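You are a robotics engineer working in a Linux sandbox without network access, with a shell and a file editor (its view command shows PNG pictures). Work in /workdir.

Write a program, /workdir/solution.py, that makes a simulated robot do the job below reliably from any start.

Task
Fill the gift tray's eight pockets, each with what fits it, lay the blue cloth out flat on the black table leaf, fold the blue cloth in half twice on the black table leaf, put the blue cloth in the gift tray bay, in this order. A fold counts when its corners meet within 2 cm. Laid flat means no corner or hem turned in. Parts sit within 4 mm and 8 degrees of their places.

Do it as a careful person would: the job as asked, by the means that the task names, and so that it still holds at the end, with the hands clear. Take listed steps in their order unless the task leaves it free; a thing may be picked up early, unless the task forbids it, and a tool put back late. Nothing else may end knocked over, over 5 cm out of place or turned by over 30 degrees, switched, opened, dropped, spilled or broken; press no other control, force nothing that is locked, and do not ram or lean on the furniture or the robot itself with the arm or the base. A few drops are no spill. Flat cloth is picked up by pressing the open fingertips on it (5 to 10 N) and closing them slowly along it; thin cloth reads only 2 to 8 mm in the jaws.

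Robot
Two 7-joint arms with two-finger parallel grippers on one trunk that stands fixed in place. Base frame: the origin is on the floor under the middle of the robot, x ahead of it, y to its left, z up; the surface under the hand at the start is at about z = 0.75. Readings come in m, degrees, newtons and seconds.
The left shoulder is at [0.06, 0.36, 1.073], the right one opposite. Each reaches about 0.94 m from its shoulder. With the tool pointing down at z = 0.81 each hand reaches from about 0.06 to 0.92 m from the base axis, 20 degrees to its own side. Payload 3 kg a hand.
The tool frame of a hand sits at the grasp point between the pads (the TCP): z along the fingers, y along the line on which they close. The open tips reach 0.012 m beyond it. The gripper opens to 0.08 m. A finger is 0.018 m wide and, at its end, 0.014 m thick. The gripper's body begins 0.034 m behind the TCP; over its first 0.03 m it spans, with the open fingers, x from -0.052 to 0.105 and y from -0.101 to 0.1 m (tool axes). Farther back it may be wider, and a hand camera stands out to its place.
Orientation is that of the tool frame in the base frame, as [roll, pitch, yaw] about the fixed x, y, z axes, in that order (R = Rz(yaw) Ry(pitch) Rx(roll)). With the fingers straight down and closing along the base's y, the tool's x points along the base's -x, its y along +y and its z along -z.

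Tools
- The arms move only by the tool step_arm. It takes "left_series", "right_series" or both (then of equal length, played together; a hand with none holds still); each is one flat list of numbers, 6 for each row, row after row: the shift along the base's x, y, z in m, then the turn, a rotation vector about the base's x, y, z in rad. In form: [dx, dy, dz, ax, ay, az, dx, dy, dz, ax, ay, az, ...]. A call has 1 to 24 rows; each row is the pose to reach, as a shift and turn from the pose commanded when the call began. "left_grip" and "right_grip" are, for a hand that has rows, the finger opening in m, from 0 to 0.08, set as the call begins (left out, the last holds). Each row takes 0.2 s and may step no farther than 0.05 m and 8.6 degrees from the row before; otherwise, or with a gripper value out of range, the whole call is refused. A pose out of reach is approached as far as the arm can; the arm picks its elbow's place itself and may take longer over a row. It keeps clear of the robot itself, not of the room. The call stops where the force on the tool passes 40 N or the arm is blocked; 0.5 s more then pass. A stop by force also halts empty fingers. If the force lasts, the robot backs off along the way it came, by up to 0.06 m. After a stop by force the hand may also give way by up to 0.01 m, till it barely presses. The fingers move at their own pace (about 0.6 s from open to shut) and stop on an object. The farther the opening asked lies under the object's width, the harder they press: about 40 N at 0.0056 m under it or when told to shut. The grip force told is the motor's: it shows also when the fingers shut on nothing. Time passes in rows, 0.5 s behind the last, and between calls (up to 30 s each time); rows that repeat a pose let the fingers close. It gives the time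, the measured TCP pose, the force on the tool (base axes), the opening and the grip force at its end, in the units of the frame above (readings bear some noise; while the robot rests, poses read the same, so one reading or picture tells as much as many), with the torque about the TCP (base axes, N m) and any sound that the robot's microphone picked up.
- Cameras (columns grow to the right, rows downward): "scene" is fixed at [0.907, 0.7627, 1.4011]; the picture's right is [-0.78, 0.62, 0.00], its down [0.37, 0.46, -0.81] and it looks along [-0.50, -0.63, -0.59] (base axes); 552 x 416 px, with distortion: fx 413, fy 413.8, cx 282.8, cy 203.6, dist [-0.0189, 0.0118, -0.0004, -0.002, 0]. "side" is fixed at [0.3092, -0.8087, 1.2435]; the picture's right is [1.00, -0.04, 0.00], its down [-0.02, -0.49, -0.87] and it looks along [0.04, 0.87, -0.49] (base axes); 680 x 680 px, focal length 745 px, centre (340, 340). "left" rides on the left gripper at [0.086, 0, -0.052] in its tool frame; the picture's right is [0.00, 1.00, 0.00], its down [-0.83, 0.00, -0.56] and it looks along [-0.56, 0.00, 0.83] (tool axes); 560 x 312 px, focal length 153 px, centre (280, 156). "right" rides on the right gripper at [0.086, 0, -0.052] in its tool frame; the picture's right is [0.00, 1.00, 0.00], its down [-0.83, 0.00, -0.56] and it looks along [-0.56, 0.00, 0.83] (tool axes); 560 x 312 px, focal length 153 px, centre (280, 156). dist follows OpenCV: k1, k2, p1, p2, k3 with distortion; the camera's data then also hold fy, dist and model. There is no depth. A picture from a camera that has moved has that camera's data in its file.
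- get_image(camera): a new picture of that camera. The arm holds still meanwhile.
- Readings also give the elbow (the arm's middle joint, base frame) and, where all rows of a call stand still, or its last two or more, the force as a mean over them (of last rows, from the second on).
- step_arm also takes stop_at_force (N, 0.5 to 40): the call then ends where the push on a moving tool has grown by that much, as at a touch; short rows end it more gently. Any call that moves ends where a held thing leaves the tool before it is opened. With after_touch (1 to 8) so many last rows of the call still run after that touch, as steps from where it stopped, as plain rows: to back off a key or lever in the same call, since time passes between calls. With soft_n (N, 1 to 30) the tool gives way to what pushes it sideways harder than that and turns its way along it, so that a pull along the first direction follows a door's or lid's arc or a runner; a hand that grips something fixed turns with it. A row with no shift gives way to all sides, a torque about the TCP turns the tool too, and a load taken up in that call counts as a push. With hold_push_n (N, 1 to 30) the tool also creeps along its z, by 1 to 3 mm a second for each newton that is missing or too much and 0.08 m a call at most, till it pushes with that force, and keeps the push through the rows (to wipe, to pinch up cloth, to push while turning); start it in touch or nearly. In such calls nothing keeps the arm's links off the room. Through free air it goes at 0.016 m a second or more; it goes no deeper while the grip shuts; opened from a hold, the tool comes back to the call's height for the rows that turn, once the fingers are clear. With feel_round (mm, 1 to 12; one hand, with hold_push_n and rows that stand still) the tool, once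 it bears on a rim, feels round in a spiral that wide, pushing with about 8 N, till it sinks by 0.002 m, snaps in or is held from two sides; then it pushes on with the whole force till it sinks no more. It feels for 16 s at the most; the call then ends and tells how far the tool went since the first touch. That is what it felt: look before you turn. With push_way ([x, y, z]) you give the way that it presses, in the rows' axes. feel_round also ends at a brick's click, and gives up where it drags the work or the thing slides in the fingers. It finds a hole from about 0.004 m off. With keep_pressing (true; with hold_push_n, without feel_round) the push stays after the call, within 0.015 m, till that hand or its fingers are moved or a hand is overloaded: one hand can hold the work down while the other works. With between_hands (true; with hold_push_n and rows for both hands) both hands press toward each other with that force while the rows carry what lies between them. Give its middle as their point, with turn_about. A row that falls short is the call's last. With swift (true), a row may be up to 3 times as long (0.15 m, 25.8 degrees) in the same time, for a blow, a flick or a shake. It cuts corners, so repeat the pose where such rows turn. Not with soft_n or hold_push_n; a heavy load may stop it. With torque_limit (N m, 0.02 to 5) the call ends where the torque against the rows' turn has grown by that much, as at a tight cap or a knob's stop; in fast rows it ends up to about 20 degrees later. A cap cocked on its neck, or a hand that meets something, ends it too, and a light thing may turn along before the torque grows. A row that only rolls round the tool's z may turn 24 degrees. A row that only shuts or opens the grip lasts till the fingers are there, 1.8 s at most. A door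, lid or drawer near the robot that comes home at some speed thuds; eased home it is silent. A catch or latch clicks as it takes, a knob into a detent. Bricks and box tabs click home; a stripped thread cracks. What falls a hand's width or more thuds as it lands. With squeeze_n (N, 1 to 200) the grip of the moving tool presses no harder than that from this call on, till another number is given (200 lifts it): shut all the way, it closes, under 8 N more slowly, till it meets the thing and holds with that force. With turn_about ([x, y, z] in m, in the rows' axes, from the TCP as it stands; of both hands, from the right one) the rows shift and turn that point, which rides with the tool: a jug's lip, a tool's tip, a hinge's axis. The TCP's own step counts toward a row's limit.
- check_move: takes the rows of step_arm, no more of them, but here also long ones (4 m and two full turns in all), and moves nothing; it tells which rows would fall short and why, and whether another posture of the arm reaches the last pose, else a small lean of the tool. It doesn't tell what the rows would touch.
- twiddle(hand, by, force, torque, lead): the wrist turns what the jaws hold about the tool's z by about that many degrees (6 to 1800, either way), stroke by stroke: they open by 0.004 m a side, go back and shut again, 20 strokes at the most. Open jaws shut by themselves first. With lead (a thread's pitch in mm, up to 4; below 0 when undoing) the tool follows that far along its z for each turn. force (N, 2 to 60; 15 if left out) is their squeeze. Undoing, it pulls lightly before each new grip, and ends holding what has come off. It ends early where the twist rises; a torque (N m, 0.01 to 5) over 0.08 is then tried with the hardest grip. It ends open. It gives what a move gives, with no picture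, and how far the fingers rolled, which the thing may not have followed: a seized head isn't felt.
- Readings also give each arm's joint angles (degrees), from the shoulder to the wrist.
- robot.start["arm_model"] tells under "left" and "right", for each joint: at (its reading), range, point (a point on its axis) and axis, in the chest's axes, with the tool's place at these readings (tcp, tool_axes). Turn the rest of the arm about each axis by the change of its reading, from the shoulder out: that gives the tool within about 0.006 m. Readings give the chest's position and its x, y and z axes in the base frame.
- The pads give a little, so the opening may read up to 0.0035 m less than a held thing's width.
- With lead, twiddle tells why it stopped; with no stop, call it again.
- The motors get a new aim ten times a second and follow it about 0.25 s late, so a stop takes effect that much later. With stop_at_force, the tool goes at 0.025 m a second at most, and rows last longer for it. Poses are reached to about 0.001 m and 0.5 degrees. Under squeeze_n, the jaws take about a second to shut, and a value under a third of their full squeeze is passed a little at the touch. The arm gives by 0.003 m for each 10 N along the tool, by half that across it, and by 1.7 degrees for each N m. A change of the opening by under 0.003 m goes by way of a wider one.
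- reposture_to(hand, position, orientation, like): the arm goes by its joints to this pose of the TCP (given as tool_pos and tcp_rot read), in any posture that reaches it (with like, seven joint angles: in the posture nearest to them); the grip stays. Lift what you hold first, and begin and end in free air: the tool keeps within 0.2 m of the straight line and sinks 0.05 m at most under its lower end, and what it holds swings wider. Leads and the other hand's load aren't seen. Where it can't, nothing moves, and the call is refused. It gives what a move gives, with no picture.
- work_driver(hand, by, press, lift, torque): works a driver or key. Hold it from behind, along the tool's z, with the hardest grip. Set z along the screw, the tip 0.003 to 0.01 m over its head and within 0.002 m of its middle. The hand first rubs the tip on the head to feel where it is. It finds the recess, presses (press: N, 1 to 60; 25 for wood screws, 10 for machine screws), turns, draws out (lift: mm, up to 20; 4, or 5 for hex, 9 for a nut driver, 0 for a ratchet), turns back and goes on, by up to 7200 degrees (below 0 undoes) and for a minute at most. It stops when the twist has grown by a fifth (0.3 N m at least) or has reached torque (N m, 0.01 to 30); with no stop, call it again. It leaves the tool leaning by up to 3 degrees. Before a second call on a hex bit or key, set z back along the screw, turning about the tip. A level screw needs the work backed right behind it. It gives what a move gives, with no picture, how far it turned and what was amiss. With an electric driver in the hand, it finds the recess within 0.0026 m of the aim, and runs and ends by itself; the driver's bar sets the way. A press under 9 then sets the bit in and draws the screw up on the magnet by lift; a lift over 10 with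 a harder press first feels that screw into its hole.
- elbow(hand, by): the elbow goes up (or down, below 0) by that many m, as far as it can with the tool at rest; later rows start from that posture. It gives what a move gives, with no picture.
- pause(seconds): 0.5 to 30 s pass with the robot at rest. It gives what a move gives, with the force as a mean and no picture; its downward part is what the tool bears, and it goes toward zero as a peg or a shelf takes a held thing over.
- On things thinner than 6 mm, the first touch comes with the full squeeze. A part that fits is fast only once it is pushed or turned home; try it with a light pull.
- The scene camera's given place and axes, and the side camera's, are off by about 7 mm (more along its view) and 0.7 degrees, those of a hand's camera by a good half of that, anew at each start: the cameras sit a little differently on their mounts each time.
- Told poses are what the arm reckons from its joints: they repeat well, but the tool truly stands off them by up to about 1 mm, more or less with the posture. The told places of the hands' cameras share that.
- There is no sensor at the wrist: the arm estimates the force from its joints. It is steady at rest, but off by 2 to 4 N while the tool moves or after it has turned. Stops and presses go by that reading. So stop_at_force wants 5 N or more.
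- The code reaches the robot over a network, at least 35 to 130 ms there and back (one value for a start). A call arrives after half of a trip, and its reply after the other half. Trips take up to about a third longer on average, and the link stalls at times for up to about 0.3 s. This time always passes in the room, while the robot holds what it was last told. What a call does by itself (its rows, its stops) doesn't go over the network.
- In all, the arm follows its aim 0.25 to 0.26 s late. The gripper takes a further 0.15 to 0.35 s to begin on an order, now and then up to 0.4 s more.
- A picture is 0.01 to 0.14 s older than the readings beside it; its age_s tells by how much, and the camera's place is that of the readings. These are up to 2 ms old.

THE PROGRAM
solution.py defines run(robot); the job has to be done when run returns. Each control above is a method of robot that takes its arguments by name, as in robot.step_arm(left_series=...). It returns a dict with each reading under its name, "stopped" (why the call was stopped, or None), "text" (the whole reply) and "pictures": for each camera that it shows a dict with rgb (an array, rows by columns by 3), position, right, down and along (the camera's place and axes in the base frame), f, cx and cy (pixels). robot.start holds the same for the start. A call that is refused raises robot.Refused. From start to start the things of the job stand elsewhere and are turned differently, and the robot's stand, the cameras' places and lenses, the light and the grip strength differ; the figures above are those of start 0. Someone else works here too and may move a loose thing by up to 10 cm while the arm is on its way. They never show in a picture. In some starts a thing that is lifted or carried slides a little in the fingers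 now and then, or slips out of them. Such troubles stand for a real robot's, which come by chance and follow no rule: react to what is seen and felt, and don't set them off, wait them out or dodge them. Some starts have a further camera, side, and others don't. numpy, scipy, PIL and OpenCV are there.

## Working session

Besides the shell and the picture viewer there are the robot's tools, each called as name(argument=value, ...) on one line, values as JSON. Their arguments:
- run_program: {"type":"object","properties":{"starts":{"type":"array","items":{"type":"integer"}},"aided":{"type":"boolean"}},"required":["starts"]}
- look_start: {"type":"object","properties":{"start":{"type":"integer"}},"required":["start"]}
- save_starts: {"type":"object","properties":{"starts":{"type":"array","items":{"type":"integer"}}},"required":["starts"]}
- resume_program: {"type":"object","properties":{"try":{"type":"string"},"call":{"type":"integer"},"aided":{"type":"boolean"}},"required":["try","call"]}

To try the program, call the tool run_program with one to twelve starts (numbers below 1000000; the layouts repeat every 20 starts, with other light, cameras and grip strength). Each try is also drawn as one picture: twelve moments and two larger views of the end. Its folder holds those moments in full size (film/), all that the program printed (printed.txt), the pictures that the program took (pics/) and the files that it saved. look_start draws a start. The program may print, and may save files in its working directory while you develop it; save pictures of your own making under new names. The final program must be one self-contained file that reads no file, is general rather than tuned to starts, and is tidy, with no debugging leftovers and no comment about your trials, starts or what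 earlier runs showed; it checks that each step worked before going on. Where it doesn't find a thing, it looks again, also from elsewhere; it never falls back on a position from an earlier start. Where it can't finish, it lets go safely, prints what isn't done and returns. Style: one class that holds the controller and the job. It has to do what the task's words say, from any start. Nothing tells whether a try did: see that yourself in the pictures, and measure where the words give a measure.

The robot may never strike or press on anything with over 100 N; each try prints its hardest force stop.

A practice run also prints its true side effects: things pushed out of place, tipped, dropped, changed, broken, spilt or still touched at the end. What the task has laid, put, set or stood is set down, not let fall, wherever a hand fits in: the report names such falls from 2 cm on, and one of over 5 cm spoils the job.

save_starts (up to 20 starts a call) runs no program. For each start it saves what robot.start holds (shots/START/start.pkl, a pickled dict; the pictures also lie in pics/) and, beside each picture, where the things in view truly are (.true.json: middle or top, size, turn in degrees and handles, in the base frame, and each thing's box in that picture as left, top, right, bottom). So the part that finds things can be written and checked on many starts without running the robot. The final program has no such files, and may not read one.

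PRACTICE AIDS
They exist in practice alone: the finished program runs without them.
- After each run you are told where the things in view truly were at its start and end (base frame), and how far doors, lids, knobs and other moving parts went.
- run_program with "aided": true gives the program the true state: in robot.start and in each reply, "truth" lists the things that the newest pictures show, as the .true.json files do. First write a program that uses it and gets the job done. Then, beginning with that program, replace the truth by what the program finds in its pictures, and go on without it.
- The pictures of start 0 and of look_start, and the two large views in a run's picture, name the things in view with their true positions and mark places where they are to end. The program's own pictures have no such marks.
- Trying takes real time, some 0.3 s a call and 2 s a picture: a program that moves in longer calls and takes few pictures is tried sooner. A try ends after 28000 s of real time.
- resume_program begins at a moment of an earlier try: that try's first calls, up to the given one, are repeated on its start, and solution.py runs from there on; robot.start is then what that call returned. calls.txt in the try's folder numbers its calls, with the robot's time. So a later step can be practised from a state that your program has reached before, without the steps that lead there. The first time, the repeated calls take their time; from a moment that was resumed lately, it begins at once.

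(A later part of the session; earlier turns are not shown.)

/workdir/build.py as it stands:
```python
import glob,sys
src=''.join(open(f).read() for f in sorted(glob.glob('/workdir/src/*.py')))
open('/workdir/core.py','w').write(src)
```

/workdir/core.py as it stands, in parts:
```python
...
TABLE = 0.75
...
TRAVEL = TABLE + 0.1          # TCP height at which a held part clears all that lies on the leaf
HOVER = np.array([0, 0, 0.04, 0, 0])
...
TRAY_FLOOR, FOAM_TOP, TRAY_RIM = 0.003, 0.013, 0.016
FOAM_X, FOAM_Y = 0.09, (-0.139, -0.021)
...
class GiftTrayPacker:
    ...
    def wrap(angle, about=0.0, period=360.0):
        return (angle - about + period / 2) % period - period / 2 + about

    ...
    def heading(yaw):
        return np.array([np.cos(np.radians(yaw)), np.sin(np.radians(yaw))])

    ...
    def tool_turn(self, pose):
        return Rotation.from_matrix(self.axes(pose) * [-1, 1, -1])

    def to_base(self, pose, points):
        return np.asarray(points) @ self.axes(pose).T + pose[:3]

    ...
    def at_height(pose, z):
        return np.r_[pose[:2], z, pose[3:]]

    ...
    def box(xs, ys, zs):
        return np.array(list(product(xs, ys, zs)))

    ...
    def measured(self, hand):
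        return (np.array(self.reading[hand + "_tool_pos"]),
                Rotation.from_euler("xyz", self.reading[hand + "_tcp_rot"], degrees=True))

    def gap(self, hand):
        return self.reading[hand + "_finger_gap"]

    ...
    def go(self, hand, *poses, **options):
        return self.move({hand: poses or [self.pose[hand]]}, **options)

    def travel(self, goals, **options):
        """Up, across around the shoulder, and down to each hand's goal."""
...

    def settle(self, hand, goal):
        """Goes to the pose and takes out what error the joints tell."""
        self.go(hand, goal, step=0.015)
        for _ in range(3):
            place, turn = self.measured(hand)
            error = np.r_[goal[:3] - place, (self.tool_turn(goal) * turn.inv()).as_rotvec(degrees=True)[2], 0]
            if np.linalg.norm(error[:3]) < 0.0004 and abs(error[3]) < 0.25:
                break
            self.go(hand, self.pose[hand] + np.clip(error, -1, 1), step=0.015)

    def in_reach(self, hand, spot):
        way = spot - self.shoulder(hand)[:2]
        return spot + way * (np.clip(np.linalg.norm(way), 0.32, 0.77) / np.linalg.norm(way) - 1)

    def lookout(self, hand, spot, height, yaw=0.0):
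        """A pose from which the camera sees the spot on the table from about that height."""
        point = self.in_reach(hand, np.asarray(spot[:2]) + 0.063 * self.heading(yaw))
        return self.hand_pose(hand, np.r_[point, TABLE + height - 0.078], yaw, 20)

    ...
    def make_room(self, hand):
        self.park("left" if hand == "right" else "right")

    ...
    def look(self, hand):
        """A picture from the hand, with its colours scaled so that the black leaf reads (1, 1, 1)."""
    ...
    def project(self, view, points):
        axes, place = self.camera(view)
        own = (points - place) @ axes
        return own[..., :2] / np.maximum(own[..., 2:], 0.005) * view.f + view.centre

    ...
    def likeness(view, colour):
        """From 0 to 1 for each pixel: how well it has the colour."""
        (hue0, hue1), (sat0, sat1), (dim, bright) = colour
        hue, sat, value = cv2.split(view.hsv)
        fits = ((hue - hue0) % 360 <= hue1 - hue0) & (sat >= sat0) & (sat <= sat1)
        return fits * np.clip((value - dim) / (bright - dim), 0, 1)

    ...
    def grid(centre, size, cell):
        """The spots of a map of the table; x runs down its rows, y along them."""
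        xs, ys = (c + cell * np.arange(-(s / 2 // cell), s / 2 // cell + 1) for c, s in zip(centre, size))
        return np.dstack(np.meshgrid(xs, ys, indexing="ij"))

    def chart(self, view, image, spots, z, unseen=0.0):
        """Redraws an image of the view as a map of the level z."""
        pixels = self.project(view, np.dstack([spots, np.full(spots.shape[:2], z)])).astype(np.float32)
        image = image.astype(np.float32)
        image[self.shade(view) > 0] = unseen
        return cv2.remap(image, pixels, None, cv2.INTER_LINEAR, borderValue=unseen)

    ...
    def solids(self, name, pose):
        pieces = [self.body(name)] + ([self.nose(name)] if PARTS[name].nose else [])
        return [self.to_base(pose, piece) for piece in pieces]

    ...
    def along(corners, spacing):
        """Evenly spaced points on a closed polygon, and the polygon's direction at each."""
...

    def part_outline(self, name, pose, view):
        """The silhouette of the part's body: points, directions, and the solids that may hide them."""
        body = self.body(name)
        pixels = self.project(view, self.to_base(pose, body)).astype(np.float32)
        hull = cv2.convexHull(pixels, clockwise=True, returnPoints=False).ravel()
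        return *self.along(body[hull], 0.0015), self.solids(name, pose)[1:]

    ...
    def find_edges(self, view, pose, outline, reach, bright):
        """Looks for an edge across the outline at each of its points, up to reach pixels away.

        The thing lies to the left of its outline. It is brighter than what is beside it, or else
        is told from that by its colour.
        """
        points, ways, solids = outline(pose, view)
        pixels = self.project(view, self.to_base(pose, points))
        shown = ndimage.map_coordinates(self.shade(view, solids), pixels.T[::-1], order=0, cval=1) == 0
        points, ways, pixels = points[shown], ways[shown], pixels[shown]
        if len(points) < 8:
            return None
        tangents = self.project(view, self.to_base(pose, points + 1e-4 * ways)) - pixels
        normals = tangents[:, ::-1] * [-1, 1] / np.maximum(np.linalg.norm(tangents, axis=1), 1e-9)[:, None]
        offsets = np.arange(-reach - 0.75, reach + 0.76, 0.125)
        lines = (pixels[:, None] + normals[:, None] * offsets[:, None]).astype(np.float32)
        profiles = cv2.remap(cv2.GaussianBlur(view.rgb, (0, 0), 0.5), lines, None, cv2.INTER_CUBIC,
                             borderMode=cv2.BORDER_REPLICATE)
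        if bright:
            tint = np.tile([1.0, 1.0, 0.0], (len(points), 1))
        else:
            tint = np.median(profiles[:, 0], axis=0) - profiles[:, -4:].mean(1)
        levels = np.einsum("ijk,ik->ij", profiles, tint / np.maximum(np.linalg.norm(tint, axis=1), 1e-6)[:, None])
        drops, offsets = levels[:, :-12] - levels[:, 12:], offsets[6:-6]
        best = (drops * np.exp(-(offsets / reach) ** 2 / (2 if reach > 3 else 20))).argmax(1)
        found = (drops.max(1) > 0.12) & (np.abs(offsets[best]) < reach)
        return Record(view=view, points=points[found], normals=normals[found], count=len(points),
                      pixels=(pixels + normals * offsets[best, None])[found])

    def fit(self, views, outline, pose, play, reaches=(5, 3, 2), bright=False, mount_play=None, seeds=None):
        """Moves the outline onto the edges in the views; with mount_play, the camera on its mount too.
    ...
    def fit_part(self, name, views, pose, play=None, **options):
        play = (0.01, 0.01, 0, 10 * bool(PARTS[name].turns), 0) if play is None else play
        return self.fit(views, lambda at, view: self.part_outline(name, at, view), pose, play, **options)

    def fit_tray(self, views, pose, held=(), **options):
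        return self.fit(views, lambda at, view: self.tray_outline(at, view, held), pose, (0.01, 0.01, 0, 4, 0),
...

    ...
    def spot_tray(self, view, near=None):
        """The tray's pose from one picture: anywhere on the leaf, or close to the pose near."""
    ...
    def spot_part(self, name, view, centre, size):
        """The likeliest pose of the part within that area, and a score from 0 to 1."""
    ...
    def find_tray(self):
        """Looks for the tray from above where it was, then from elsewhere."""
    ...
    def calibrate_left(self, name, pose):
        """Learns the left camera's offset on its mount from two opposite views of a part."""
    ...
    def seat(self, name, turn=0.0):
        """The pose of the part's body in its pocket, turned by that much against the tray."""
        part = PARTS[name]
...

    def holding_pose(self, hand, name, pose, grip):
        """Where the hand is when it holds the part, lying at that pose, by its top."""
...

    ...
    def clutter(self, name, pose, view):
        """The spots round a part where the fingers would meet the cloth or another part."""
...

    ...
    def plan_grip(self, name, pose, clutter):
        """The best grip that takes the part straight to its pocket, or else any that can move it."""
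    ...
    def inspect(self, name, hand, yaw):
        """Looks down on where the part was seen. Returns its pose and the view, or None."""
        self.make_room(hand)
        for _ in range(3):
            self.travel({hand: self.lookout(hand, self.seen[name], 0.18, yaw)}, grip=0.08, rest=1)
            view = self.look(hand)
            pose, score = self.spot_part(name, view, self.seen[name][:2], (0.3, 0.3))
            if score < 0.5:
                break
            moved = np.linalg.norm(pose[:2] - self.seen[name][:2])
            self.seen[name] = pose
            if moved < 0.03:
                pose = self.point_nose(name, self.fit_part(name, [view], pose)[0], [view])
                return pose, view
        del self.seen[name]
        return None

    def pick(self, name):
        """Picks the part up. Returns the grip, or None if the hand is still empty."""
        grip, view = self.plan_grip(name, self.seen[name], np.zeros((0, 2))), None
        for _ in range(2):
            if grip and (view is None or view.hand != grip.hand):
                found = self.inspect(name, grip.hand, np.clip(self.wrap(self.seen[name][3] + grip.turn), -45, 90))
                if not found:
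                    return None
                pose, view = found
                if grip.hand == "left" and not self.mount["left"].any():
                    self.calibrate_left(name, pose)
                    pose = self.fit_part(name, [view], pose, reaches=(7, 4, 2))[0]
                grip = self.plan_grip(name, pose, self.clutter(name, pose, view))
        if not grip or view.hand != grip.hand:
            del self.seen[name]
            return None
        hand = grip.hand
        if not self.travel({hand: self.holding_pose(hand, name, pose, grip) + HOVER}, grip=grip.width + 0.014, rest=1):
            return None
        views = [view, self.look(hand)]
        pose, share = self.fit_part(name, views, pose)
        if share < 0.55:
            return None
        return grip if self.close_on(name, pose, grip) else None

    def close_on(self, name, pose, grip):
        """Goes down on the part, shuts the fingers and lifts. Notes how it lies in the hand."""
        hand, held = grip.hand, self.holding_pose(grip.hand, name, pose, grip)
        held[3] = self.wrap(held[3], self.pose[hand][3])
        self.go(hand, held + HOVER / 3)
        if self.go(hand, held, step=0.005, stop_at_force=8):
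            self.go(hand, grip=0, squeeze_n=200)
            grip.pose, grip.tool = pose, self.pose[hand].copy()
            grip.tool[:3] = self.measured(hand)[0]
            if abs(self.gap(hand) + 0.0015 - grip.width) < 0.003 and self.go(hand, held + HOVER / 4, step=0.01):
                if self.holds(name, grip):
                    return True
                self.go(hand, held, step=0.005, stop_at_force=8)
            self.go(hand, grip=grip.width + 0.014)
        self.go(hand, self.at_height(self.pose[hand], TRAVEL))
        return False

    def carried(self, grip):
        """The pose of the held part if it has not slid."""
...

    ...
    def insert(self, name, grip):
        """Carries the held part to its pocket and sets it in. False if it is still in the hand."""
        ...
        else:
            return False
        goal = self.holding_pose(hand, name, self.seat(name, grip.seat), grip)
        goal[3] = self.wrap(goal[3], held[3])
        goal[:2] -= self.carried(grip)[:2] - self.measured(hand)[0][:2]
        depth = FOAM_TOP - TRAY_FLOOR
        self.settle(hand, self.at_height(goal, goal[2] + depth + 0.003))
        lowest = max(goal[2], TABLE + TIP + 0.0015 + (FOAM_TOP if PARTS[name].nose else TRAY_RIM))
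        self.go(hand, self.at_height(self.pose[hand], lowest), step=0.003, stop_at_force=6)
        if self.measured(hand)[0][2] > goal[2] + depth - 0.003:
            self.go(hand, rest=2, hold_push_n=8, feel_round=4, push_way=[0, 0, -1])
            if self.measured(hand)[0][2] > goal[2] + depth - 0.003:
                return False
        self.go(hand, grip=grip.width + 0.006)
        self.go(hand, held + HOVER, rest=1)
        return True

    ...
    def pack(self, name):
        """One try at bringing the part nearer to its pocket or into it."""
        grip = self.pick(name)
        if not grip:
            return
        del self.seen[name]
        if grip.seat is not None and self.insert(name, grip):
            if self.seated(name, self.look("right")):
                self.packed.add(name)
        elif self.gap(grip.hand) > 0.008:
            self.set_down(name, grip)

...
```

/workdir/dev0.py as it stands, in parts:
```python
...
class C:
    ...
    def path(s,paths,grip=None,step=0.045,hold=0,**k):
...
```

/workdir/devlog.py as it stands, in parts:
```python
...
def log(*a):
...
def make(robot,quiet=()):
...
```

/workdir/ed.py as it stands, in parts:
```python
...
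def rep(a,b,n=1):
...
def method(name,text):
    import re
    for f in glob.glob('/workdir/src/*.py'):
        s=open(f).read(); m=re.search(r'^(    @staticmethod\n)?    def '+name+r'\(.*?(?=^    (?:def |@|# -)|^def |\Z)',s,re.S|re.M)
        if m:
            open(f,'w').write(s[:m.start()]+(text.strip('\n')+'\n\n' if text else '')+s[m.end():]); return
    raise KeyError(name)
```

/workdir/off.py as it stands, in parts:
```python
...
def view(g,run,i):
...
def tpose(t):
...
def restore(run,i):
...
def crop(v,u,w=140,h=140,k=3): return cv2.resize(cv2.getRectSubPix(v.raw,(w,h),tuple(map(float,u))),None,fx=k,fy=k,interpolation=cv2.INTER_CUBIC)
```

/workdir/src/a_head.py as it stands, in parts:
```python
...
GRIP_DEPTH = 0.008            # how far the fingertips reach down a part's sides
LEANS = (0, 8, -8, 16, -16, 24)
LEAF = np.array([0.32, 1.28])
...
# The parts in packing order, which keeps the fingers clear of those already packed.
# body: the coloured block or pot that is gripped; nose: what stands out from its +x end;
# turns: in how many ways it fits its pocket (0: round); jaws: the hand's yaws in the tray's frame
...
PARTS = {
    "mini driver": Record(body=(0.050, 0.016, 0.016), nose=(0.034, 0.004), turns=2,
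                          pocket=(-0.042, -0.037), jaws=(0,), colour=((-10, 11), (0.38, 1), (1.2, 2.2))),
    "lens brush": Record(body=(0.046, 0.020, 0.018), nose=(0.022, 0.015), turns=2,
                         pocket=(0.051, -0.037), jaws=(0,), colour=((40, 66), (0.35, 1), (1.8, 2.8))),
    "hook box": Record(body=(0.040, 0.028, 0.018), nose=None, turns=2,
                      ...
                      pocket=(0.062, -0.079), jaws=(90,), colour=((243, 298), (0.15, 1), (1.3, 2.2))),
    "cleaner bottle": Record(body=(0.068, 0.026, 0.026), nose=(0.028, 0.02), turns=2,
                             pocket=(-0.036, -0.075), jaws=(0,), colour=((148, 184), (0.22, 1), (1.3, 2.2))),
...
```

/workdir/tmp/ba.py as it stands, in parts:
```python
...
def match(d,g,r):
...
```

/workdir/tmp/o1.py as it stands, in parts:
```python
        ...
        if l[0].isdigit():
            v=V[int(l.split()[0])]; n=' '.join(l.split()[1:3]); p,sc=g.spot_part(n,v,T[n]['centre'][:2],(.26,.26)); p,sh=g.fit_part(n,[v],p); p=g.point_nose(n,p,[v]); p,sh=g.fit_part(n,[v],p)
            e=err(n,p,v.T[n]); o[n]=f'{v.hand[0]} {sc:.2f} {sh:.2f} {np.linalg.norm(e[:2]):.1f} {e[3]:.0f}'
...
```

View /workdir/tmp/a.png

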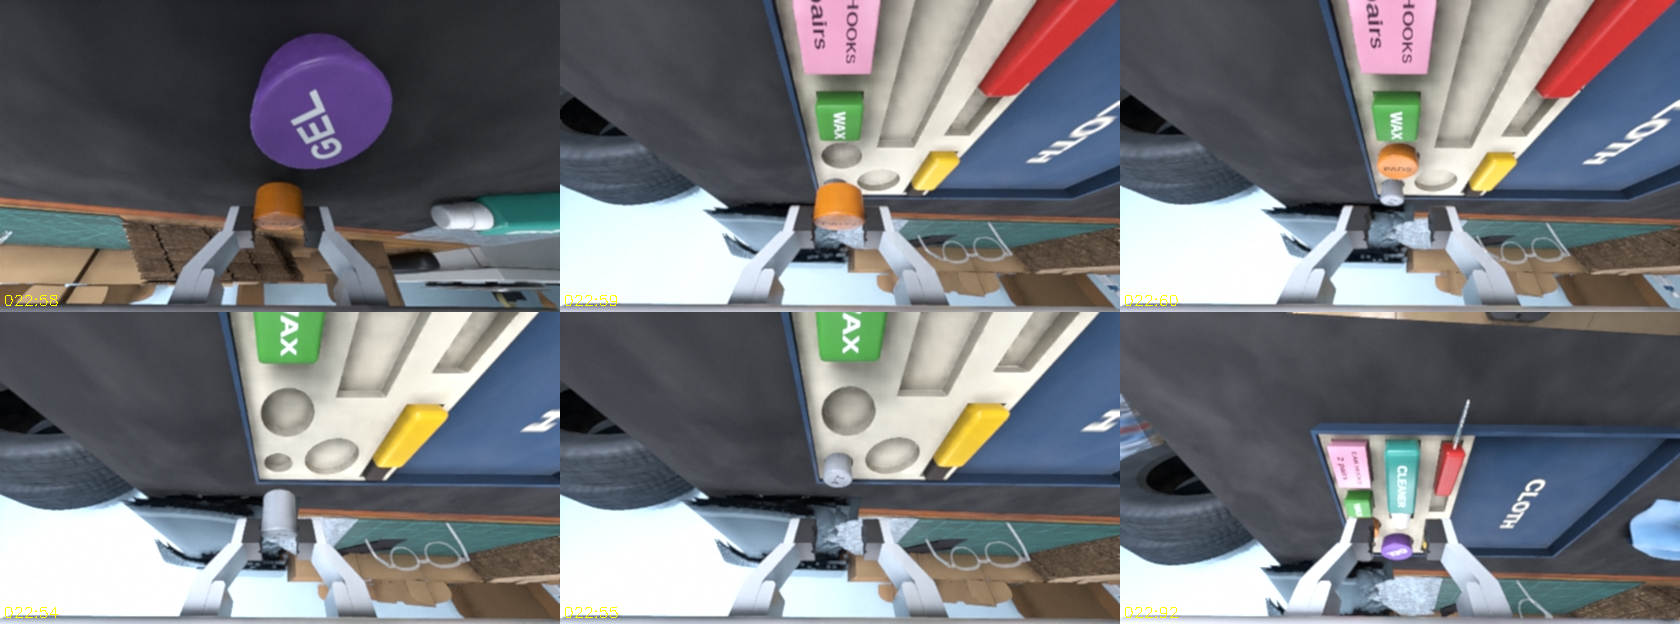

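View /workdir/start0/pics/000_scene.png

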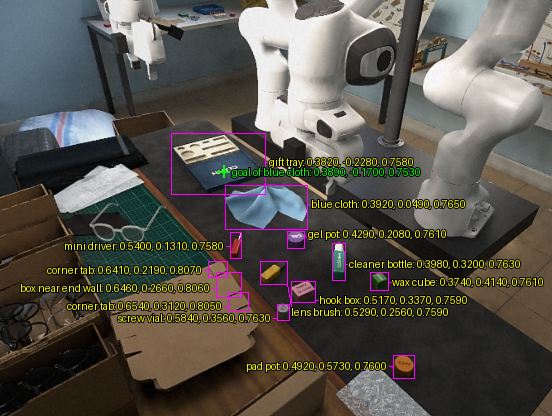

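```bash
cd /workdir && cat > tmp/e1.py <<'EOF'
import sys; sys.path.insert(0,'.')
from ed import *
method('body','''
    @staticmethod
    def body(name):
        """Points that span the part's body with its rounded edges, in its own frame."""
        part = PARTS[name]
        half, arc = np.array(part.body) / 2 - part.edge, np.radians([0, 30, 60, 90])
        if part.turns:
            corner = half + part.edge * np.array([[np.cos(a) * np.cos(b), np.sin(a) * np.cos(b), np.sin(b)]
                                                  for a in arc for b in arc])
        else:
            corner = np.array([[r * np.cos(a), r * np.sin(a), z] for a in np.radians(range(0, 91, 10))
                               for r, z in half[1:] + part.edge * np.c_[np.cos(arc), np.sin(arc)]])
        return np.vstack([corner * signs for signs in product((-1, 1), repeat=3)]) + [0, 0, part.body[2] / 2]
''')
import re
s=open('src/a_head.py').read()
s=s.replace('(0.068, 0.026, 0.026), nose=(0.028, 0.02)','(0.066, 0.026, 0.026), nose=(0.030, 0.02)').replace('nose=(0.034, 0.004)','nose=(0.034, 0.003)').replace(', nose=',', edge=0.002, nose=')
open('src/a_head.py','w').write(s)
EOF
python3 tmp/e1.py; cat > tmp/o2.py <<'EOF'
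import sys,re; sys.path.insert(0,'.')
from off import *
L=open('runs/022_start32/log.txt').read()
for n in PARTS:
    pre=[int(x) for x in re.findall(r'fit_part \('+n+r', \(v\d+, v(\d+)\)',L)][-1]
    for e in (0,0.001,0.002,0.003,0.004,0.005):
        PARTS[n].edge=e; o=[]
        for i in (pre-1,pre,pre+1,pre+2):
            g,v=restore('022',i)
            if n not in v.T: o.append('-'); continue
            t=tpose(v.T[n]); p,sh=g.fit_part(n,[v],t,(.004,.004,0,0,0),reaches=(4,2.5,2)); hy=g.pose['right'][3]
            o.append(f'{(p-t)[:2]@g.heading(hy)*1000:5.1f} {(p-t)[:2]@g.heading(hy+90)*1000:5.1f} {sh:.2f}')
        print(n,e,' | '.join(o))
print(v.T[n])
EOF
python3 tmp/o2.py
```

```text
mini driver 0   1.7   0.3 0.67 |  -1.4  -1.5 0.68 |   1.2  -1.1 0.71 |  -0.7  -1.0 0.58
mini driver 0.001  -1.3   0.1 0.75 |  -0.6  -1.7 0.70 |   1.8  -1.1 0.95 |   2.8  -0.3 0.76
mini driver 0.002  -1.2   0.2 0.72 |  -0.0  -1.8 0.73 |   1.5  -1.2 1.00 |   2.0  -0.3 0.97
mini driver 0.003  -0.9   0.2 0.66 |   0.1  -2.0 0.76 |   0.8  -1.1 0.87 |   1.6  -0.3 1.00
mini driver 0.004  -0.6  -0.1 0.73 |  -0.4  -2.2 0.69 |  -0.5  -1.1 0.80 |   1.0  -0.3 0.95
mini driver 0.005   0.0  -0.3 0.93 |   1.8  -2.3 0.64 |  -1.4  -1.4 0.71 |  -0.3  -0.3 0.75
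lens brush 0  -0.5  -0.5 0.97 |   1.3  -0.2 0.95 |   2.2  -0.2 0.95 |   3.5  -0.6 0.78
lens brush 0.001  -0.6  -0.5 1.00 |   0.9  -0.2 0.99 |   1.7  -0.2 0.94 |   3.0  -0.8 0.80
lens brush 0.002  -0.6  -0.5 1.00 |   0.5  -0.2 1.00 |   1.1  -0.2 1.00 |   2.4  -0.9 0.76
lens brush 0.003  -0.7  -0.4 1.00 |  -0.0  -0.2 1.00 |   0.4  -0.2 1.00 |   1.9  -1.1 0.82
lens brush 0.004  -0.9  -0.4 1.00 |  -0.7  -0.2 1.00 |  -0.3  -0.1 1.00 |   1.3  -1.1 0.85
lens brush 0.005  -1.1  -0.5 1.00 |  -1.4  -0.2 0.99 |  -1.0   0.0 0.80 |   0.5  -1.1 0.88
hook box 0  -0.6  -1.3 1.00 |   0.1  -1.3 1.00 |   0.1  -1.1 1.00 |   0.6  -0.9 0.78
hook box 0.001  -0.7  -1.3 1.00 |  -0.3  -1.3 0.85 |  -0.7  -1.0 0.73 |   0.1  -0.9 0.88
hook box 0.002  -0.9  -1.1 0.93 |  -1.0  -1.4 0.80 |  -1.4  -1.0 0.73 |  -0.5  -0.8 0.65
hook box 0.003  -1.1  -0.9 0.60 |  -1.6  -1.0 0.68 |  -2.1  -0.9 0.66 |  -1.3  -0.9 0.65
hook box 0.004  -1.4  -0.8 0.48 |  -1.7  -0.7 0.59 |  -2.7  -0.9 0.66 |  -2.0  -0.8 0.64
hook box 0.005  -1.6  -0.6 0.48 |  -2.1  -0.3 0.52 |  -3.3  -0.9 0.62 |  -2.5  -0.5 0.51
wax cube 0  -0.4  -1.8 1.00 |   0.6  -1.8 0.94 |   1.8  -1.1 0.70 |   1.4  -0.5 0.95
wax cube 0.001  -0.4  -1.8 1.00 |   0.3  -1.8 1.00 |   1.2  -1.1 0.84 |   1.1  -0.4 0.98
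wax cube 0.002  -0.4  -1.8 1.00 |   0.1  -1.8 1.00 |   0.6  -1.1 0.88 |   0.6  -0.3 0.95
wax cube 0.003  -0.4  -1.8 1.00 |  -0.3  -1.8 0.88 |  -0.2  -1.1 0.69 |  -0.3  -0.3 0.71
wax cube 0.004  -0.4  -1.9 0.98 |  -1.0  -1.8 0.77 |  -1.2  -1.2 0.81 |  -0.9  -0.4 0.78
wax cube 0.005  -0.5  -1.9 0.88 |  -1.7  -1.9 0.79 |  -1.9  -1.2 0.74 |  -1.8  -0.5 0.70
screw vial 0   0.5  -0.5 1.00 |   0.9  -1.5 0.99 |   3.3  -1.4 0.92 |   3.5  -0.7 0.84
screw vial 0.001   0.4  -0.7 1.00 |   0.7  -1.5 0.99 |   2.7  -1.4 0.92 |   2.7  -0.7 0.80
screw vial 0.002   0.4  -0.7 1.00 |   0.7  -1.5 0.97 |   1.9  -1.4 0.66 |   2.0  -0.6 0.87
screw vial 0.003   0.4  -0.8 1.00 |   1.4  -1.5 0.83 |   0.9  -1.3 0.68 |   1.2  -0.6 0.80
screw vial 0.004   0.2  -0.9 0.94 |  -0.8  -1.5 0.71 |  -0.0  -1.3 0.69 |   0.3  -0.6 0.80
screw vial 0.005  -0.3  -1.1 0.85 |  -1.4  -1.5 0.75 |  -0.8  -1.3 0.85 |  -0.6  -0.6 0.80
pad pot 0   0.2  -0.7 1.00 |   0.7  -0.9 0.66 |   0.0   0.0 0.00 |   0.0   0.0 0.00
pad pot 0.001   0.2  -0.7 1.00 |   1.4  -0.9 0.69 |   0.0   0.0 0.00 |   0.0   0.0 0.00
pad pot 0.002   0.2  -0.6 1.00 |   2.1  -0.9 0.69 |   0.0   0.0 0.00 |   0.0   0.0 0.00
pad pot 0.003   0.2  -0.7 1.00 |   2.9  -0.7 0.70 |   0.0   0.0 0.00 |   0.0   0.0 0.00
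pad pot 0.004   0.1  -0.7 1.00 |   3.8  -0.7 0.74 |   0.0   0.0 0.00 |   0.0   0.0 0.00
pad pot 0.005   0.1  -0.7 1.00 |   4.4  -0.7 0.75 |   0.0   0.0 0.00 |   0.0   0.0 0.00
gel pot 0  -0.2  -1.0 0.91 |   0.8  -1.1 0.98 |   2.2  -1.5 1.00 |   2.3   0.2 0.75
gel pot 0.001  -0.1  -0.7 0.91 |   0.8  -1.1 0.98 |   2.0  -1.5 0.99 |   1.8   0.1 0.86
gel pot 0.002   0.0  -0.5 0.90 |   0.9  -1.2 0.98 |   1.2  -1.5 0.59 |   1.5   0.1 0.86
gel pot 0.003   0.2  -0.2 0.91 |   0.5  -1.2 0.77 |   0.5  -1.5 0.61 |   0.8   0.4 0.55
gel pot 0.004   0.3   0.2 0.88 |  -0.3  -1.3 0.61 |   0.0  -1.4 0.65 |   0.1   0.4 0.50
gel pot 0.005   0.4   0.5 0.87 |  -0.9  -1.3 0.60 |  -0.7  -1.4 0.68 |  -0.5   0.2 0.61
cleaner bottle 0   0.3  -1.9 0.97 |   1.3  -2.1 0.94 |   1.5  -1.5 0.80 |   2.6  -1.2 0.62
cleaner bottle 0.001   0.1  -1.9 0.98 |   0.8  -2.1 0.96 |   1.0  -1.5 0.93 |   2.2  -0.9 0.87
cleaner bottle 0.002  -0.1  -1.9 0.99 |   0.4  -2.1 1.00 |   0.5  -1.4 0.96 |   1.6  -0.9 0.97
cleaner bottle 0.003  -0.4  -2.0 1.00 |  -0.1  -2.2 1.00 |  -0.1  -1.4 1.00 |   1.1  -0.9 1.00
cleaner bottle 0.004  -0.6  -2.0 0.99 |  -0.6  -2.2 1.00 |  -0.8  -1.4 0.99 |   0.5  -0.9 0.97
cleaner bottle 0.005  -1.0  -2.0 1.00 |  -1.1  -2.2 0.98 |  -1.5  -1.4 0.90 |  -0.1  -0.8 0.94
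{'name': 'cleaner bottle', 'centre': [0.467, -0.443, 0.806], 'size': [0.096, 0.026, 0.026], 'yaw': 3.0, 'tilt': 0, 'foot_top_z': [0.793, 0.819]}
```

```bash
cd /workdir && cat > tmp/e2.py <<'EOF'
import sys,re; sys.path.insert(0,'.')
from ed import *
s=open('src/a_head.py').read()
for n,e in {'mini driver':0.0025,'lens brush':0.003,'hook box':0.0002,'wax cube':0.0015,'screw vial':0.001,'pad pot':0.001,'gel pot':0.001,'cleaner bottle':0.003}.items():
    s=re.sub(r'("'+n+r'": Record\(body=\([^)]*\), edge=)0.002',r'\g<1>'+str(e),s)
s=s.replace('LEANS = (0, 8, -8, 16, -16, 24)','LEANS = (0, 8, -8, 16, 24)')
s=s.replace("# body: the coloured block or pot that is gripped; nose: what stands out from its +x end;","# body: the coloured block or pot that is gripped; edge: its rounding; nose: what stands out from its +x end;")
open('src/a_head.py','w').write(s)
rep('np.clip(np.linalg.norm(way), 0.32, 0.77)','np.clip(np.linalg.norm(way), 0.32, 0.74)')
method('part_outline','''
    def part_outline(self, name, pose, view, sunk):
        """The silhouette of the part's body: points, directions, and the solids that may hide them."""
        body = self.body(name)
        pixels = self.project(view, self.to_base(pose, body)).astype(np.float32)
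        points, ways = self.along(body[cv2.convexHull(pixels, clockwise=True, returnPoints=False).ravel()], 0.0015)
        return points[points[:, 2] >= sunk], ways[points[:, 2] >= sunk], self.solids(name, pose)[1:]
''')
method('fit_part','''
    def fit_part(self, name, views, pose, play=(0.01, 0.01, 0, 10, 0), sunk=-1.0, **options):
        play = np.multiply(play, [1, 1, 1, PARTS[name].turns > 0, PARTS[name].turns > 0])
        return self.fit(views, lambda at, view: self.part_outline(name, at, view, sunk), pose, play, **options)
''')
method('point_nose','''
    def point_nose(self, name, pose, view):
        """The pose, turned round if the part's nose is at the other end."""
        if not PARTS[name].nose:
            return pose
        (length, _, height), (reach, thick) = PARTS[name].body, PARTS[name].nose
        xs, z = length / 2 + reach * np.linspace(0.3, 0.85, 12), [(height + thick) / 2]
        aside = thick / 2 + np.linspace(0.003, 0.007, 7)
        strips = np.array([self.box(xs, ys, z) for ys in (thick * np.linspace(-0.3, 0.3, 7), aside, -aside)])

        def stands_out(turn):
            pixels = self.project(view, self.to_base(pose + [0, 0, 0, turn, 0], strips)).astype(np.float32)
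            on, *beside = np.median(cv2.remap(view.rgb, pixels, None, cv2.INTER_LINEAR), axis=1)
            coloured = max(0, np.ptp(on) - 0.3 * on.max())
            if name == "lens brush":
                step = min(abs((on - off).mean()) + 3 * np.ptp(on - off) for off in beside)
                return step - 2 * max(0, on.max() - 1.7) - 3 * coloured
            return min(abs((on - off).mean()) for off in beside) - 3 * coloured

        turn = max((0, 180), key=lambda end: max(stands_out(end + error) for error in range(-6, 7)))
        return pose + [0, 0, 0, turn, 0]
''')
rep("self.point_nose(name, self.fit_part(name, [view], pose)[0], [view])","self.point_nose(name, self.fit_part(name, [view], pose)[0], view)")
EOF
python3 tmp/e2.py; sed -i 's/g.point_nose(n,p,\[v\])/g.point_nose(n,p,v)/' tmp/o1.py; python3 tmp/o1.py | awk 'NR%3==0'; cat > tmp/o3.py <<'EOF'
import sys,re; sys.path.insert(0,'.')
from off import *
L=open('runs/022_start32/log.txt').read()
n='mini driver'
pre=[int(x) for x in re.findall(r'fit_part \('+n+r', \(v\d+, v(\d+)\)',L)][-1]
g,v=restore('022',pre-1); p,sc=g.spot_part(n,v,v.T[n]['centre'][:2],(.3,.3)); print(p,tpose(v.T[n])); p,sh=g.fit_part(n,[v],p); print(p,sh,g.point_nose(n,p,v))
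g2,v2=restore('022',62)
grid([crop(v,g.project(v,p[:3]),100,100,5),crop(v2,g2.project(v2,g2.seat('gel pot')[:3]-[.04,0,0]),100,100,5)],2)
EOF
python3 tmp/o3.py
```

```text
    l 0.96 0.95 4.1 0 | l 0.96 0.98 2.5 -1 | l 0.98 0.65 3.3 0 | l 0.98 0.67 2.7 -1 | l 0.96 1.00 2.9 0 | l 0.99 0.96 3.1 0 | l 0.96 0.68 4.2 0 | l 0.94 0.85 2.8 -1
    l 0.96 0.89 2.9 0 | r 0.97 1.00 2.2 0 | r 0.96 1.00 2.4 -0 | l 1.00 0.85 2.5 1 | r 0.96 0.95 2.6 0 | l 0.97 1.00 1.6 0 | l 0.95 0.95 2.0 0 | l 0.95 0.99 3.4 0
    l 0.98 0.81 7.8 -1 | r 0.95 1.00 0.8 0 | l 0.90 0.51 6.6 -1 | l 0.97 0.71 5.6 4 | l 0.91 0.85 6.2 0 | l 0.95 0.69 5.4 0 | l 0.95 0.51 8.2 0 | r 0.94 1.00 0.9 0
    l 0.96 1.00 3.1 -0 | r 0.96 1.00 2.4 0 | l 0.92 1.00 2.9 -0 | l 0.90 0.97 3.6 -1 | r 0.97 0.97 1.9 0 | l 0.95 1.00 3.1 0 | r 0.95 0.95 2.1 0 | l 0.92 1.00 3.7 -0
    l 0.97 1.00 4.3 1 | l 0.95 1.00 4.2 0 | l 0.96 1.00 4.2 -0 | r 0.96 1.00 1.8 1 | r 0.97 1.00 0.8 0 | r 0.95 0.96 1.7 0 | l 0.94 0.94 4.6 0 | r 0.96 0.98 2.6 -1
    l 0.96 0.90 1.2 -1 | r 0.95 1.00 2.0 -0 | r 0.95 1.00 1.0 -0 | r 0.88 0.96 1.4 -1 | l 0.91 0.86 2.2 0 | l 0.96 0.78 1.8 0 | l 0.94 0.68 1.9 0 | l 0.71 0.96 2.3 0
    r 0.90 1.00 1.3 -0 | l 0.95 1.00 3.8 -0 | r 0.98 1.00 0.2 0 | r 0.96 0.90 0.3 0 | l 0.98 0.95 4.8 0 | r 0.97 0.96 0.3 0 | l 0.93 0.68 4.6 0 | l 0.89 0.58 1.0 1
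    r 0.99 0.84 6.8 -1 | l 0.97 1.00 6.3 -1 | r 0.95 1.00 0.7 0 | r 0.97 0.96 1.5 0 | r 0.92 0.97 1.9 0 | r 0.97 1.00 3.1 0 | r 0.97 0.90 2.7 0 | l 0.97 1.00 5.9 0
    r 0.97 0.99 1.7 -0 | l 0.96 1.00 1.4 -0 | r 0.94 1.00 1.2 -0 | l 0.93 1.00 2.9 2 | l 0.86 1.00 2.6 0 | l 0.94 1.00 1.8 0 | r 0.93 1.00 0.8 0 | l 0.93 0.99 2.0 -0
    r 0.96 1.00 1.4 0 | l 0.93 1.00 3.6 -0 | l 0.93 1.00 3.8 -1 | l 0.92 0.97 3.8 -2 | r 0.97 0.99 0.8 0 | r 0.98 0.97 2.4 0 | r 0.91 0.95 1.2 0 | r 0.95 0.97 1.6 0
    r 0.96 1.00 13.8 -1 | r 0.92 0.93 18.9 179 | r 0.87 1.00 14.6 0 | r 0.92 1.00 13.6 1 | r 0.87 1.00 14.2 0 | l 0.99 0.98 3.4 0 | r 0.89 1.00 14.8 0 | l 0.97 0.97 3.0 -0
    r 0.96 1.00 1.3 1 | l 0.95 1.00 4.5 -0 | r 0.90 1.00 1.1 -0 | l 0.88 1.00 4.3 0 | l 0.95 0.97 4.0 0 | l 0.94 1.00 4.5 0 | r 0.95 0.91 2.0 0 | r 0.96 1.00 1.3 1
[  0.438   0.245   0.75  172.5     0.   ] [  0.4388   0.2463   0.75   171.       0.    ]
[  0.4385   0.2453   0.75   170.6976   0.    ] 0.6631578947368421 [  0.4385   0.2453   0.75   170.6976   0.    ]
```

View /workdir/tmp/a.png

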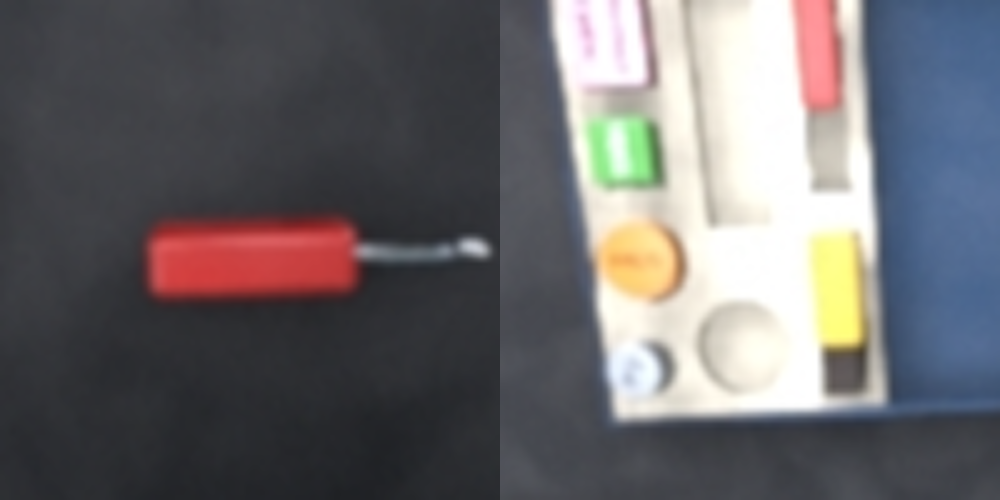

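```bash
cd /workdir && cat > tmp/o3.py <<'EOF'
import sys,re; sys.path.insert(0,'.')
from off import *
L=open('runs/022_start32/log.txt').read()
ims=[]
for n,d in [('mini driver',0),('mini driver',1),('screw vial',0),('screw vial',1),('gel pot',0),('gel pot',1)]:
    pre=[int(x) for x in re.findall(r'fit_part \('+n+r', \(v\d+, v(\d+)\)',L)][-1]
    g,v=restore('022',pre+d); t=tpose(v.T[n]); p,sh=g.fit_part(n,[v],t); u=g.project(v,t[:3]+[0,0,.01]); im=crop(v,u,90,90,5)
    pts,_,_=g.part_outline(n,p,v,-1)
    for q in (g.project(v,g.to_base(p,pts))-u)*5+224.5: cv2.circle(im,tuple(q.round().astype(int).tolist()),1,(0,255,0),-1)
    ims.append(im)
grid(ims,3)
EOF
python3 tmp/o3.py
```

```text
(no output)
```

View /workdir/tmp/a.png

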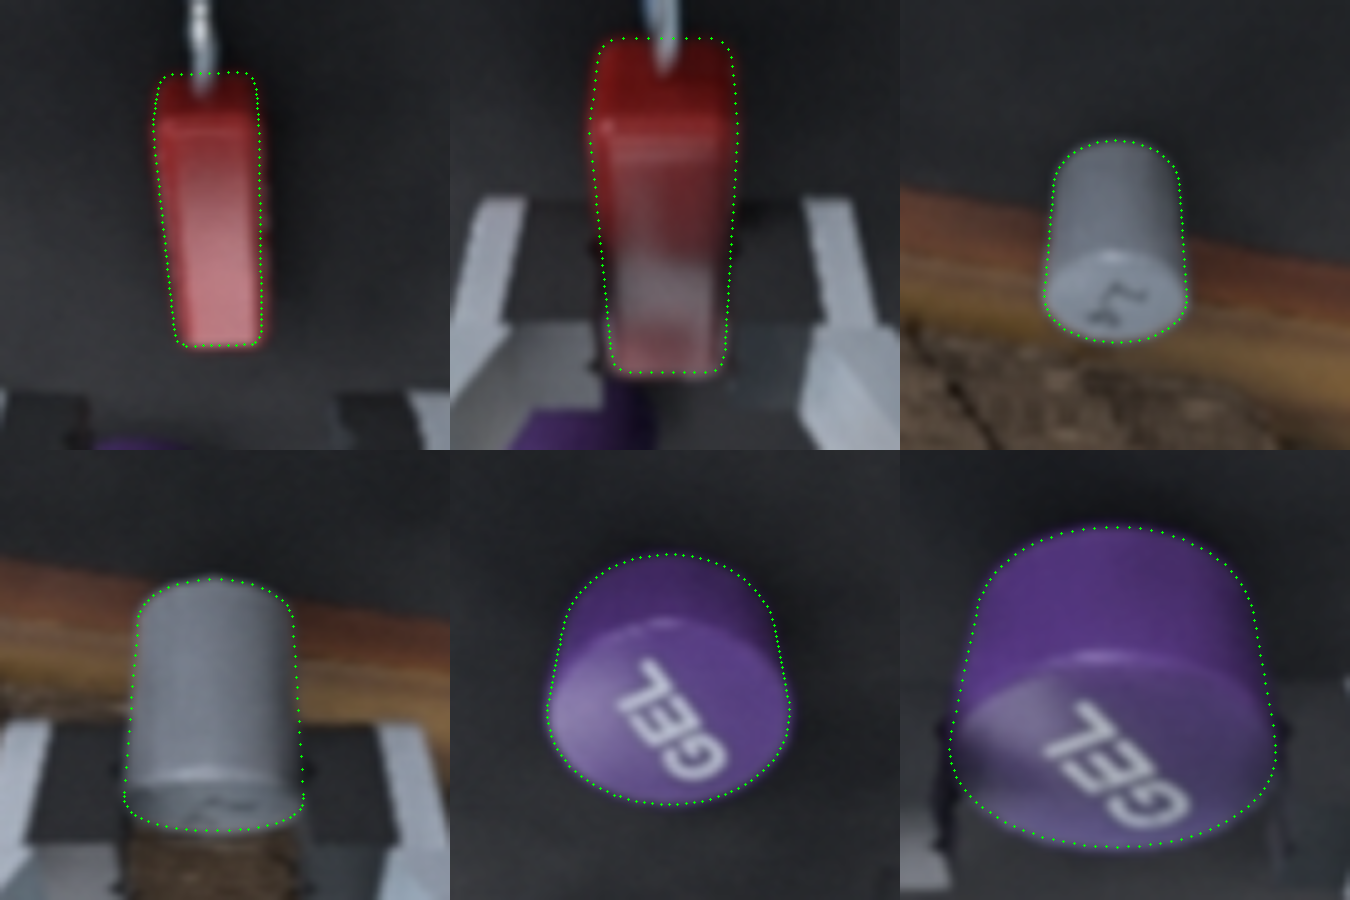

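```bash
cd /workdir && cat > tmp/e3.py <<'EOF'
import sys,re; sys.path.insert(0,'.')
from ed import *
rep("""            tint = np.median(profiles[:, 0], axis=0) - profiles[:, -4:].mean(1)
""","""            tint = np.median(profiles[:, 0], axis=0) - profiles[:, -4:].mean(1)
            tint -= 0.75 * tint.mean(1, keepdims=True)
""")
method('settle','''
    def settle(self, hand, goal):
        """Goes to the pose and takes out what error the joints tell."""
        self.go(hand, goal, step=0.015, rest=1)
        for _ in range(3):
            place, turn = self.measured(hand)
            error = np.r_[goal[:2] - place[:2], 0, (self.tool_turn(goal) * turn.inv()).as_rotvec(degrees=True)[2], 0]
            if np.linalg.norm(error[:2]) < 0.0004 and abs(error[3]) < 0.25:
                break
            self.go(hand, self.pose[hand] + 0.6 * np.clip(error, -1, 1), step=0.015)
''')
method('pick','''
    def pick(self, name):
        """Picks the part up. Returns the grip, or None if the hand is still empty."""
        grip, view = self.plan_grip(name, self.seen[name], np.zeros((0, 2))), None
        for _ in range(2):
            if grip and (view is None or view.hand != grip.hand):
                found = self.inspect(name, grip.hand, np.clip(self.wrap(self.seen[name][3] + grip.turn), -45, 90))
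                if not found:
                    return None
                pose, view = found
                if grip.hand == "left" and not self.mount["left"].any():
                    self.calibrate_left(name, pose)
                    pose = self.fit_part(name, [view], pose, reaches=(7, 4, 2))[0]
                grip = self.plan_grip(name, pose, self.clutter(name, pose, view))
        if not grip or view.hand != grip.hand:
            del self.seen[name]
            return None
        above = self.holding_pose(grip.hand, name, pose, grip) + HOVER
        if not self.travel({grip.hand: above}, grip=grip.width + 0.014, rest=1):
            return None
        views = [view, self.look(grip.hand)]
        on_leaf, share = self.fit_part(name, views, pose)
        if share < 0.7:
            seeds = [pose, np.r_[self.spot_part(name, views[1], pose[:2], (0.14, 0.14))[0][:3], pose[3:]]]
            raised, better = self.fit_part(name, views, pose, (0.01, 0.01, 0.03, 10, 15), seeds=seeds, reaches=(6, 4, 3, 2))
            if better > 0.6 and TABLE + 0.002 < raised[2] < TABLE + 0.035:
                return grip if self.close_on(name, raised, grip) else None
        return grip if share > 0.55 and self.close_on(name, on_leaf, grip) else None
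''')
method('close_on','''
    def close_on(self, name, pose, grip):
        """Goes down on the part, shuts the fingers, notes how it lies between them, and lifts."""
        hand, held = grip.hand, self.holding_pose(grip.hand, name, pose, grip)
        held[3] = self.wrap(held[3], self.pose[hand][3])
        self.go(hand, held + HOVER / 3)
        if self.go(hand, held, step=0.005, stop_at_force=9):
            self.go(hand, grip=0, squeeze_n=200)
            grip.pose, grip.tool = pose, np.r_[self.measured(hand)[0], self.pose[hand][3:]]
            grip.sight = self.sight(name, grip, self.look(hand))
            if grip.sight is not None and abs(grip.sight[0]) < 0.0045:
                return self.go(hand, held + HOVER / 2, step=0.007) or self.go(hand, held + HOVER)
            self.go(hand, grip=grip.width + 0.014)
        self.go(hand, self.at_height(self.pose[hand], TRAVEL))
        return False
''')
method('holds','''
    def sight(self, name, grip, view):
        """How far the held part seems shifted and tipped from where it should be; None if it is gone."""
        if abs(self.gap(grip.hand) + 0.0015 - grip.width) > 0.003:
            return None
        expected = self.carried(grip)
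        play = (0.005, 0.005, 0, 0, 8 * bool(PARTS[name].nose))
        pose, share = self.fit_part(name, [view], expected, play, reaches=(7, 4, 2.5))
        shift = (pose - expected)[:2] @ self.heading(self.pose[grip.hand][3])
        return np.array([shift, pose[4]]) if share > 0.4 else None

    def holds(self, name, grip, view):
        """Whether the part is still in the fingers the way it was gripped."""
        sight = self.sight(name, grip, view)
        return sight is not None and (np.abs(sight - grip.sight) < (0.002, 4)).all()
''')
rep("""        self.go(hand, self.at_height(self.pose[hand], lowest), step=0.003, stop_at_force=6)
        if self.measured(hand)[0][2] > goal[2] + depth - 0.003:
            self.go(hand, rest=2, hold_push_n=8, feel_round=4, push_way=[0, 0, -1])
            if self.measured(hand)[0][2] > goal[2] + depth - 0.003:
                return False
""","""        for _ in range(2):
            if self.go(hand, self.at_height(self.pose[hand], lowest), step=0.003, stop_at_force=6):
                break
        if self.measured(hand)[0][2] > goal[2] + depth - 0.004:
            self.go(hand, rest=2, hold_push_n=8, feel_round=4, push_way=[0, 0, -1])
            if self.measured(hand)[0][2] > goal[2] + depth - 0.004:
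                return False
""")
method('seated','''
    def seated(self, name, views):
        """Whether the views, the first from above, show the part at the bottom of its pocket."""
        for turn in (0, 180) if PARTS[name].nose else (0,):
            seat = self.seat(name, turn)
            pose, share = self.fit_part(name, views, seat, (0.005, 0.005, 0.01, 5, 0), FOAM_TOP - TRAY_FLOOR, reaches=(3, 2))
            top = self.chart(views[0], self.likeness(views[0], PARTS[name].colour),
                             self.grid(seat[:2], (0.016, 0.016), 0.002), seat[2] + PARTS[name].body[2])
            if share > 0.5 and top.mean() > 0.2 and (np.abs(pose - seat)[:4] < (0.003, 0.003, 0.003, 6)).all():
                return self.point_nose(name, seat, views[0])[3] == seat[3]
        return False

    def check_pockets(self, names):
        """Looks at the foam from above and aslant, and notes which of these parts sit in their pockets."""
        self.make_room("right")
        for _ in range(3):
            middle, views = self.to_base(self.tray, [0, np.mean(FOAM_Y), 0])[:2], []
            for aside, height in ((0.11, 0.19), (0, 0.2)):
                self.travel({"right": self.lookout("right", middle + [0, aside], height)}, grip=0.08, rest=1)
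                views.insert(0, self.look("right"))
            seeds = [self.spot_tray(view, self.tray) for view in views]
            if all(seed is not None for seed in seeds):
                self.packed |= set(names)
                pose, share = self.fit_tray(views, seeds[0], reaches=(3, 2))
                self.packed -= set(names)
                if share > 0.6:
                    self.tray = pose
                    self.packed |= {name for name in names if self.seated(name, views)}
                    return
            self.find_tray()
''')
rep("""            if self.seated(name, self.look("right")):
                self.packed.add(name)
""","""            self.check_pockets([name])
""")
EOF
python3 tmp/e3.py; sed -i 's/for e in (0,0.001,0.002,0.003,0.004,0.005):/for e in (PARTS[n].edge,):/' tmp/o2.py; python3 tmp/o2.py
cat > solution.py <<'EOF'
from devlog import *
def run(robot):
    t=time.time(); g=make(robot)
    try: g.run()
    except Exception: log(traceback.format_exc()); print('EXC')
    print(len(g.packed),round(time.time()-t),g.robot.calls)
EOF
```

```text
mini driver 0.0025  -1.0   0.1 1.00 |   0.0  -1.7 0.99 |   1.3  -1.2 1.00 |   1.8  -0.4 1.00
lens brush 0.003  -0.7  -0.5 1.00 |   0.1  -0.3 1.00 |   0.5  -0.2 1.00 |   2.0  -1.3 0.88
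hook box 0.0002  -0.7  -1.3 1.00 |   0.0  -1.3 1.00 |  -0.1  -1.0 1.00 |   0.6  -1.0 0.84
wax cube 0.0015  -0.4  -1.8 1.00 |   0.3  -1.8 1.00 |   0.9  -1.1 0.88 |   0.9  -0.4 1.00
screw vial 0.001   0.4  -0.7 1.00 |   0.7  -1.5 1.00 |   2.7  -1.4 0.98 |   2.7  -0.7 0.78
pad pot 0.001   0.2  -0.6 1.00 |   1.3  -0.9 0.67 |   0.0   0.0 0.00 |   0.0   0.0 0.00
gel pot 0.001  -0.2  -0.7 0.95 |   0.8  -1.1 0.99 |   2.0  -1.5 0.99 |   1.8   0.3 0.92
cleaner bottle 0.003  -0.4  -2.0 1.00 |  -0.1  -2.2 1.00 |  -0.2  -1.4 1.00 |   1.2  -0.9 1.00
{'name': 'cleaner bottle', 'centre': [0.467, -0.443, 0.806], 'size': [0.096, 0.026, 0.026], 'yaw': 3.0, 'tilt': 0, 'foot_top_z': [0.793, 0.819]}
```

```bash
cd /workdir && python3 build.py && cat > su.py <<'EOF'
import sys,glob,re
for d in sorted(glob.glob(f'runs/{sys.argv[1]}*')):
    L=open(d+'/log.txt').read().split('\n'); o=[]
    for l in L:
        m=re.match(r'\s*(\w+) \((\w+)?.*-> (.*) @(\d+)$',l)
        if m:
            k,n,r,c=m.groups()
            if k in('seated','holds','close_on','insert') and r=='False' or k in('pick','inspect') and r=='None': o.append(f'{k}:{n}@{c}')
            if k in('survey','set_down','find_tray'): o.append(f'{k[:5]}@{c}')
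        elif 'STOP' in l: o.append('STOP@'+l.split()[1])
        elif 'feel_round' in l: o.append('feel@'+l.split()[1])
        elif 'Error' in l or 'Refused' in l: o.append(l[:150])
    print(d[5:],' '.join(o))
EOF
```

```text
(no output)
```

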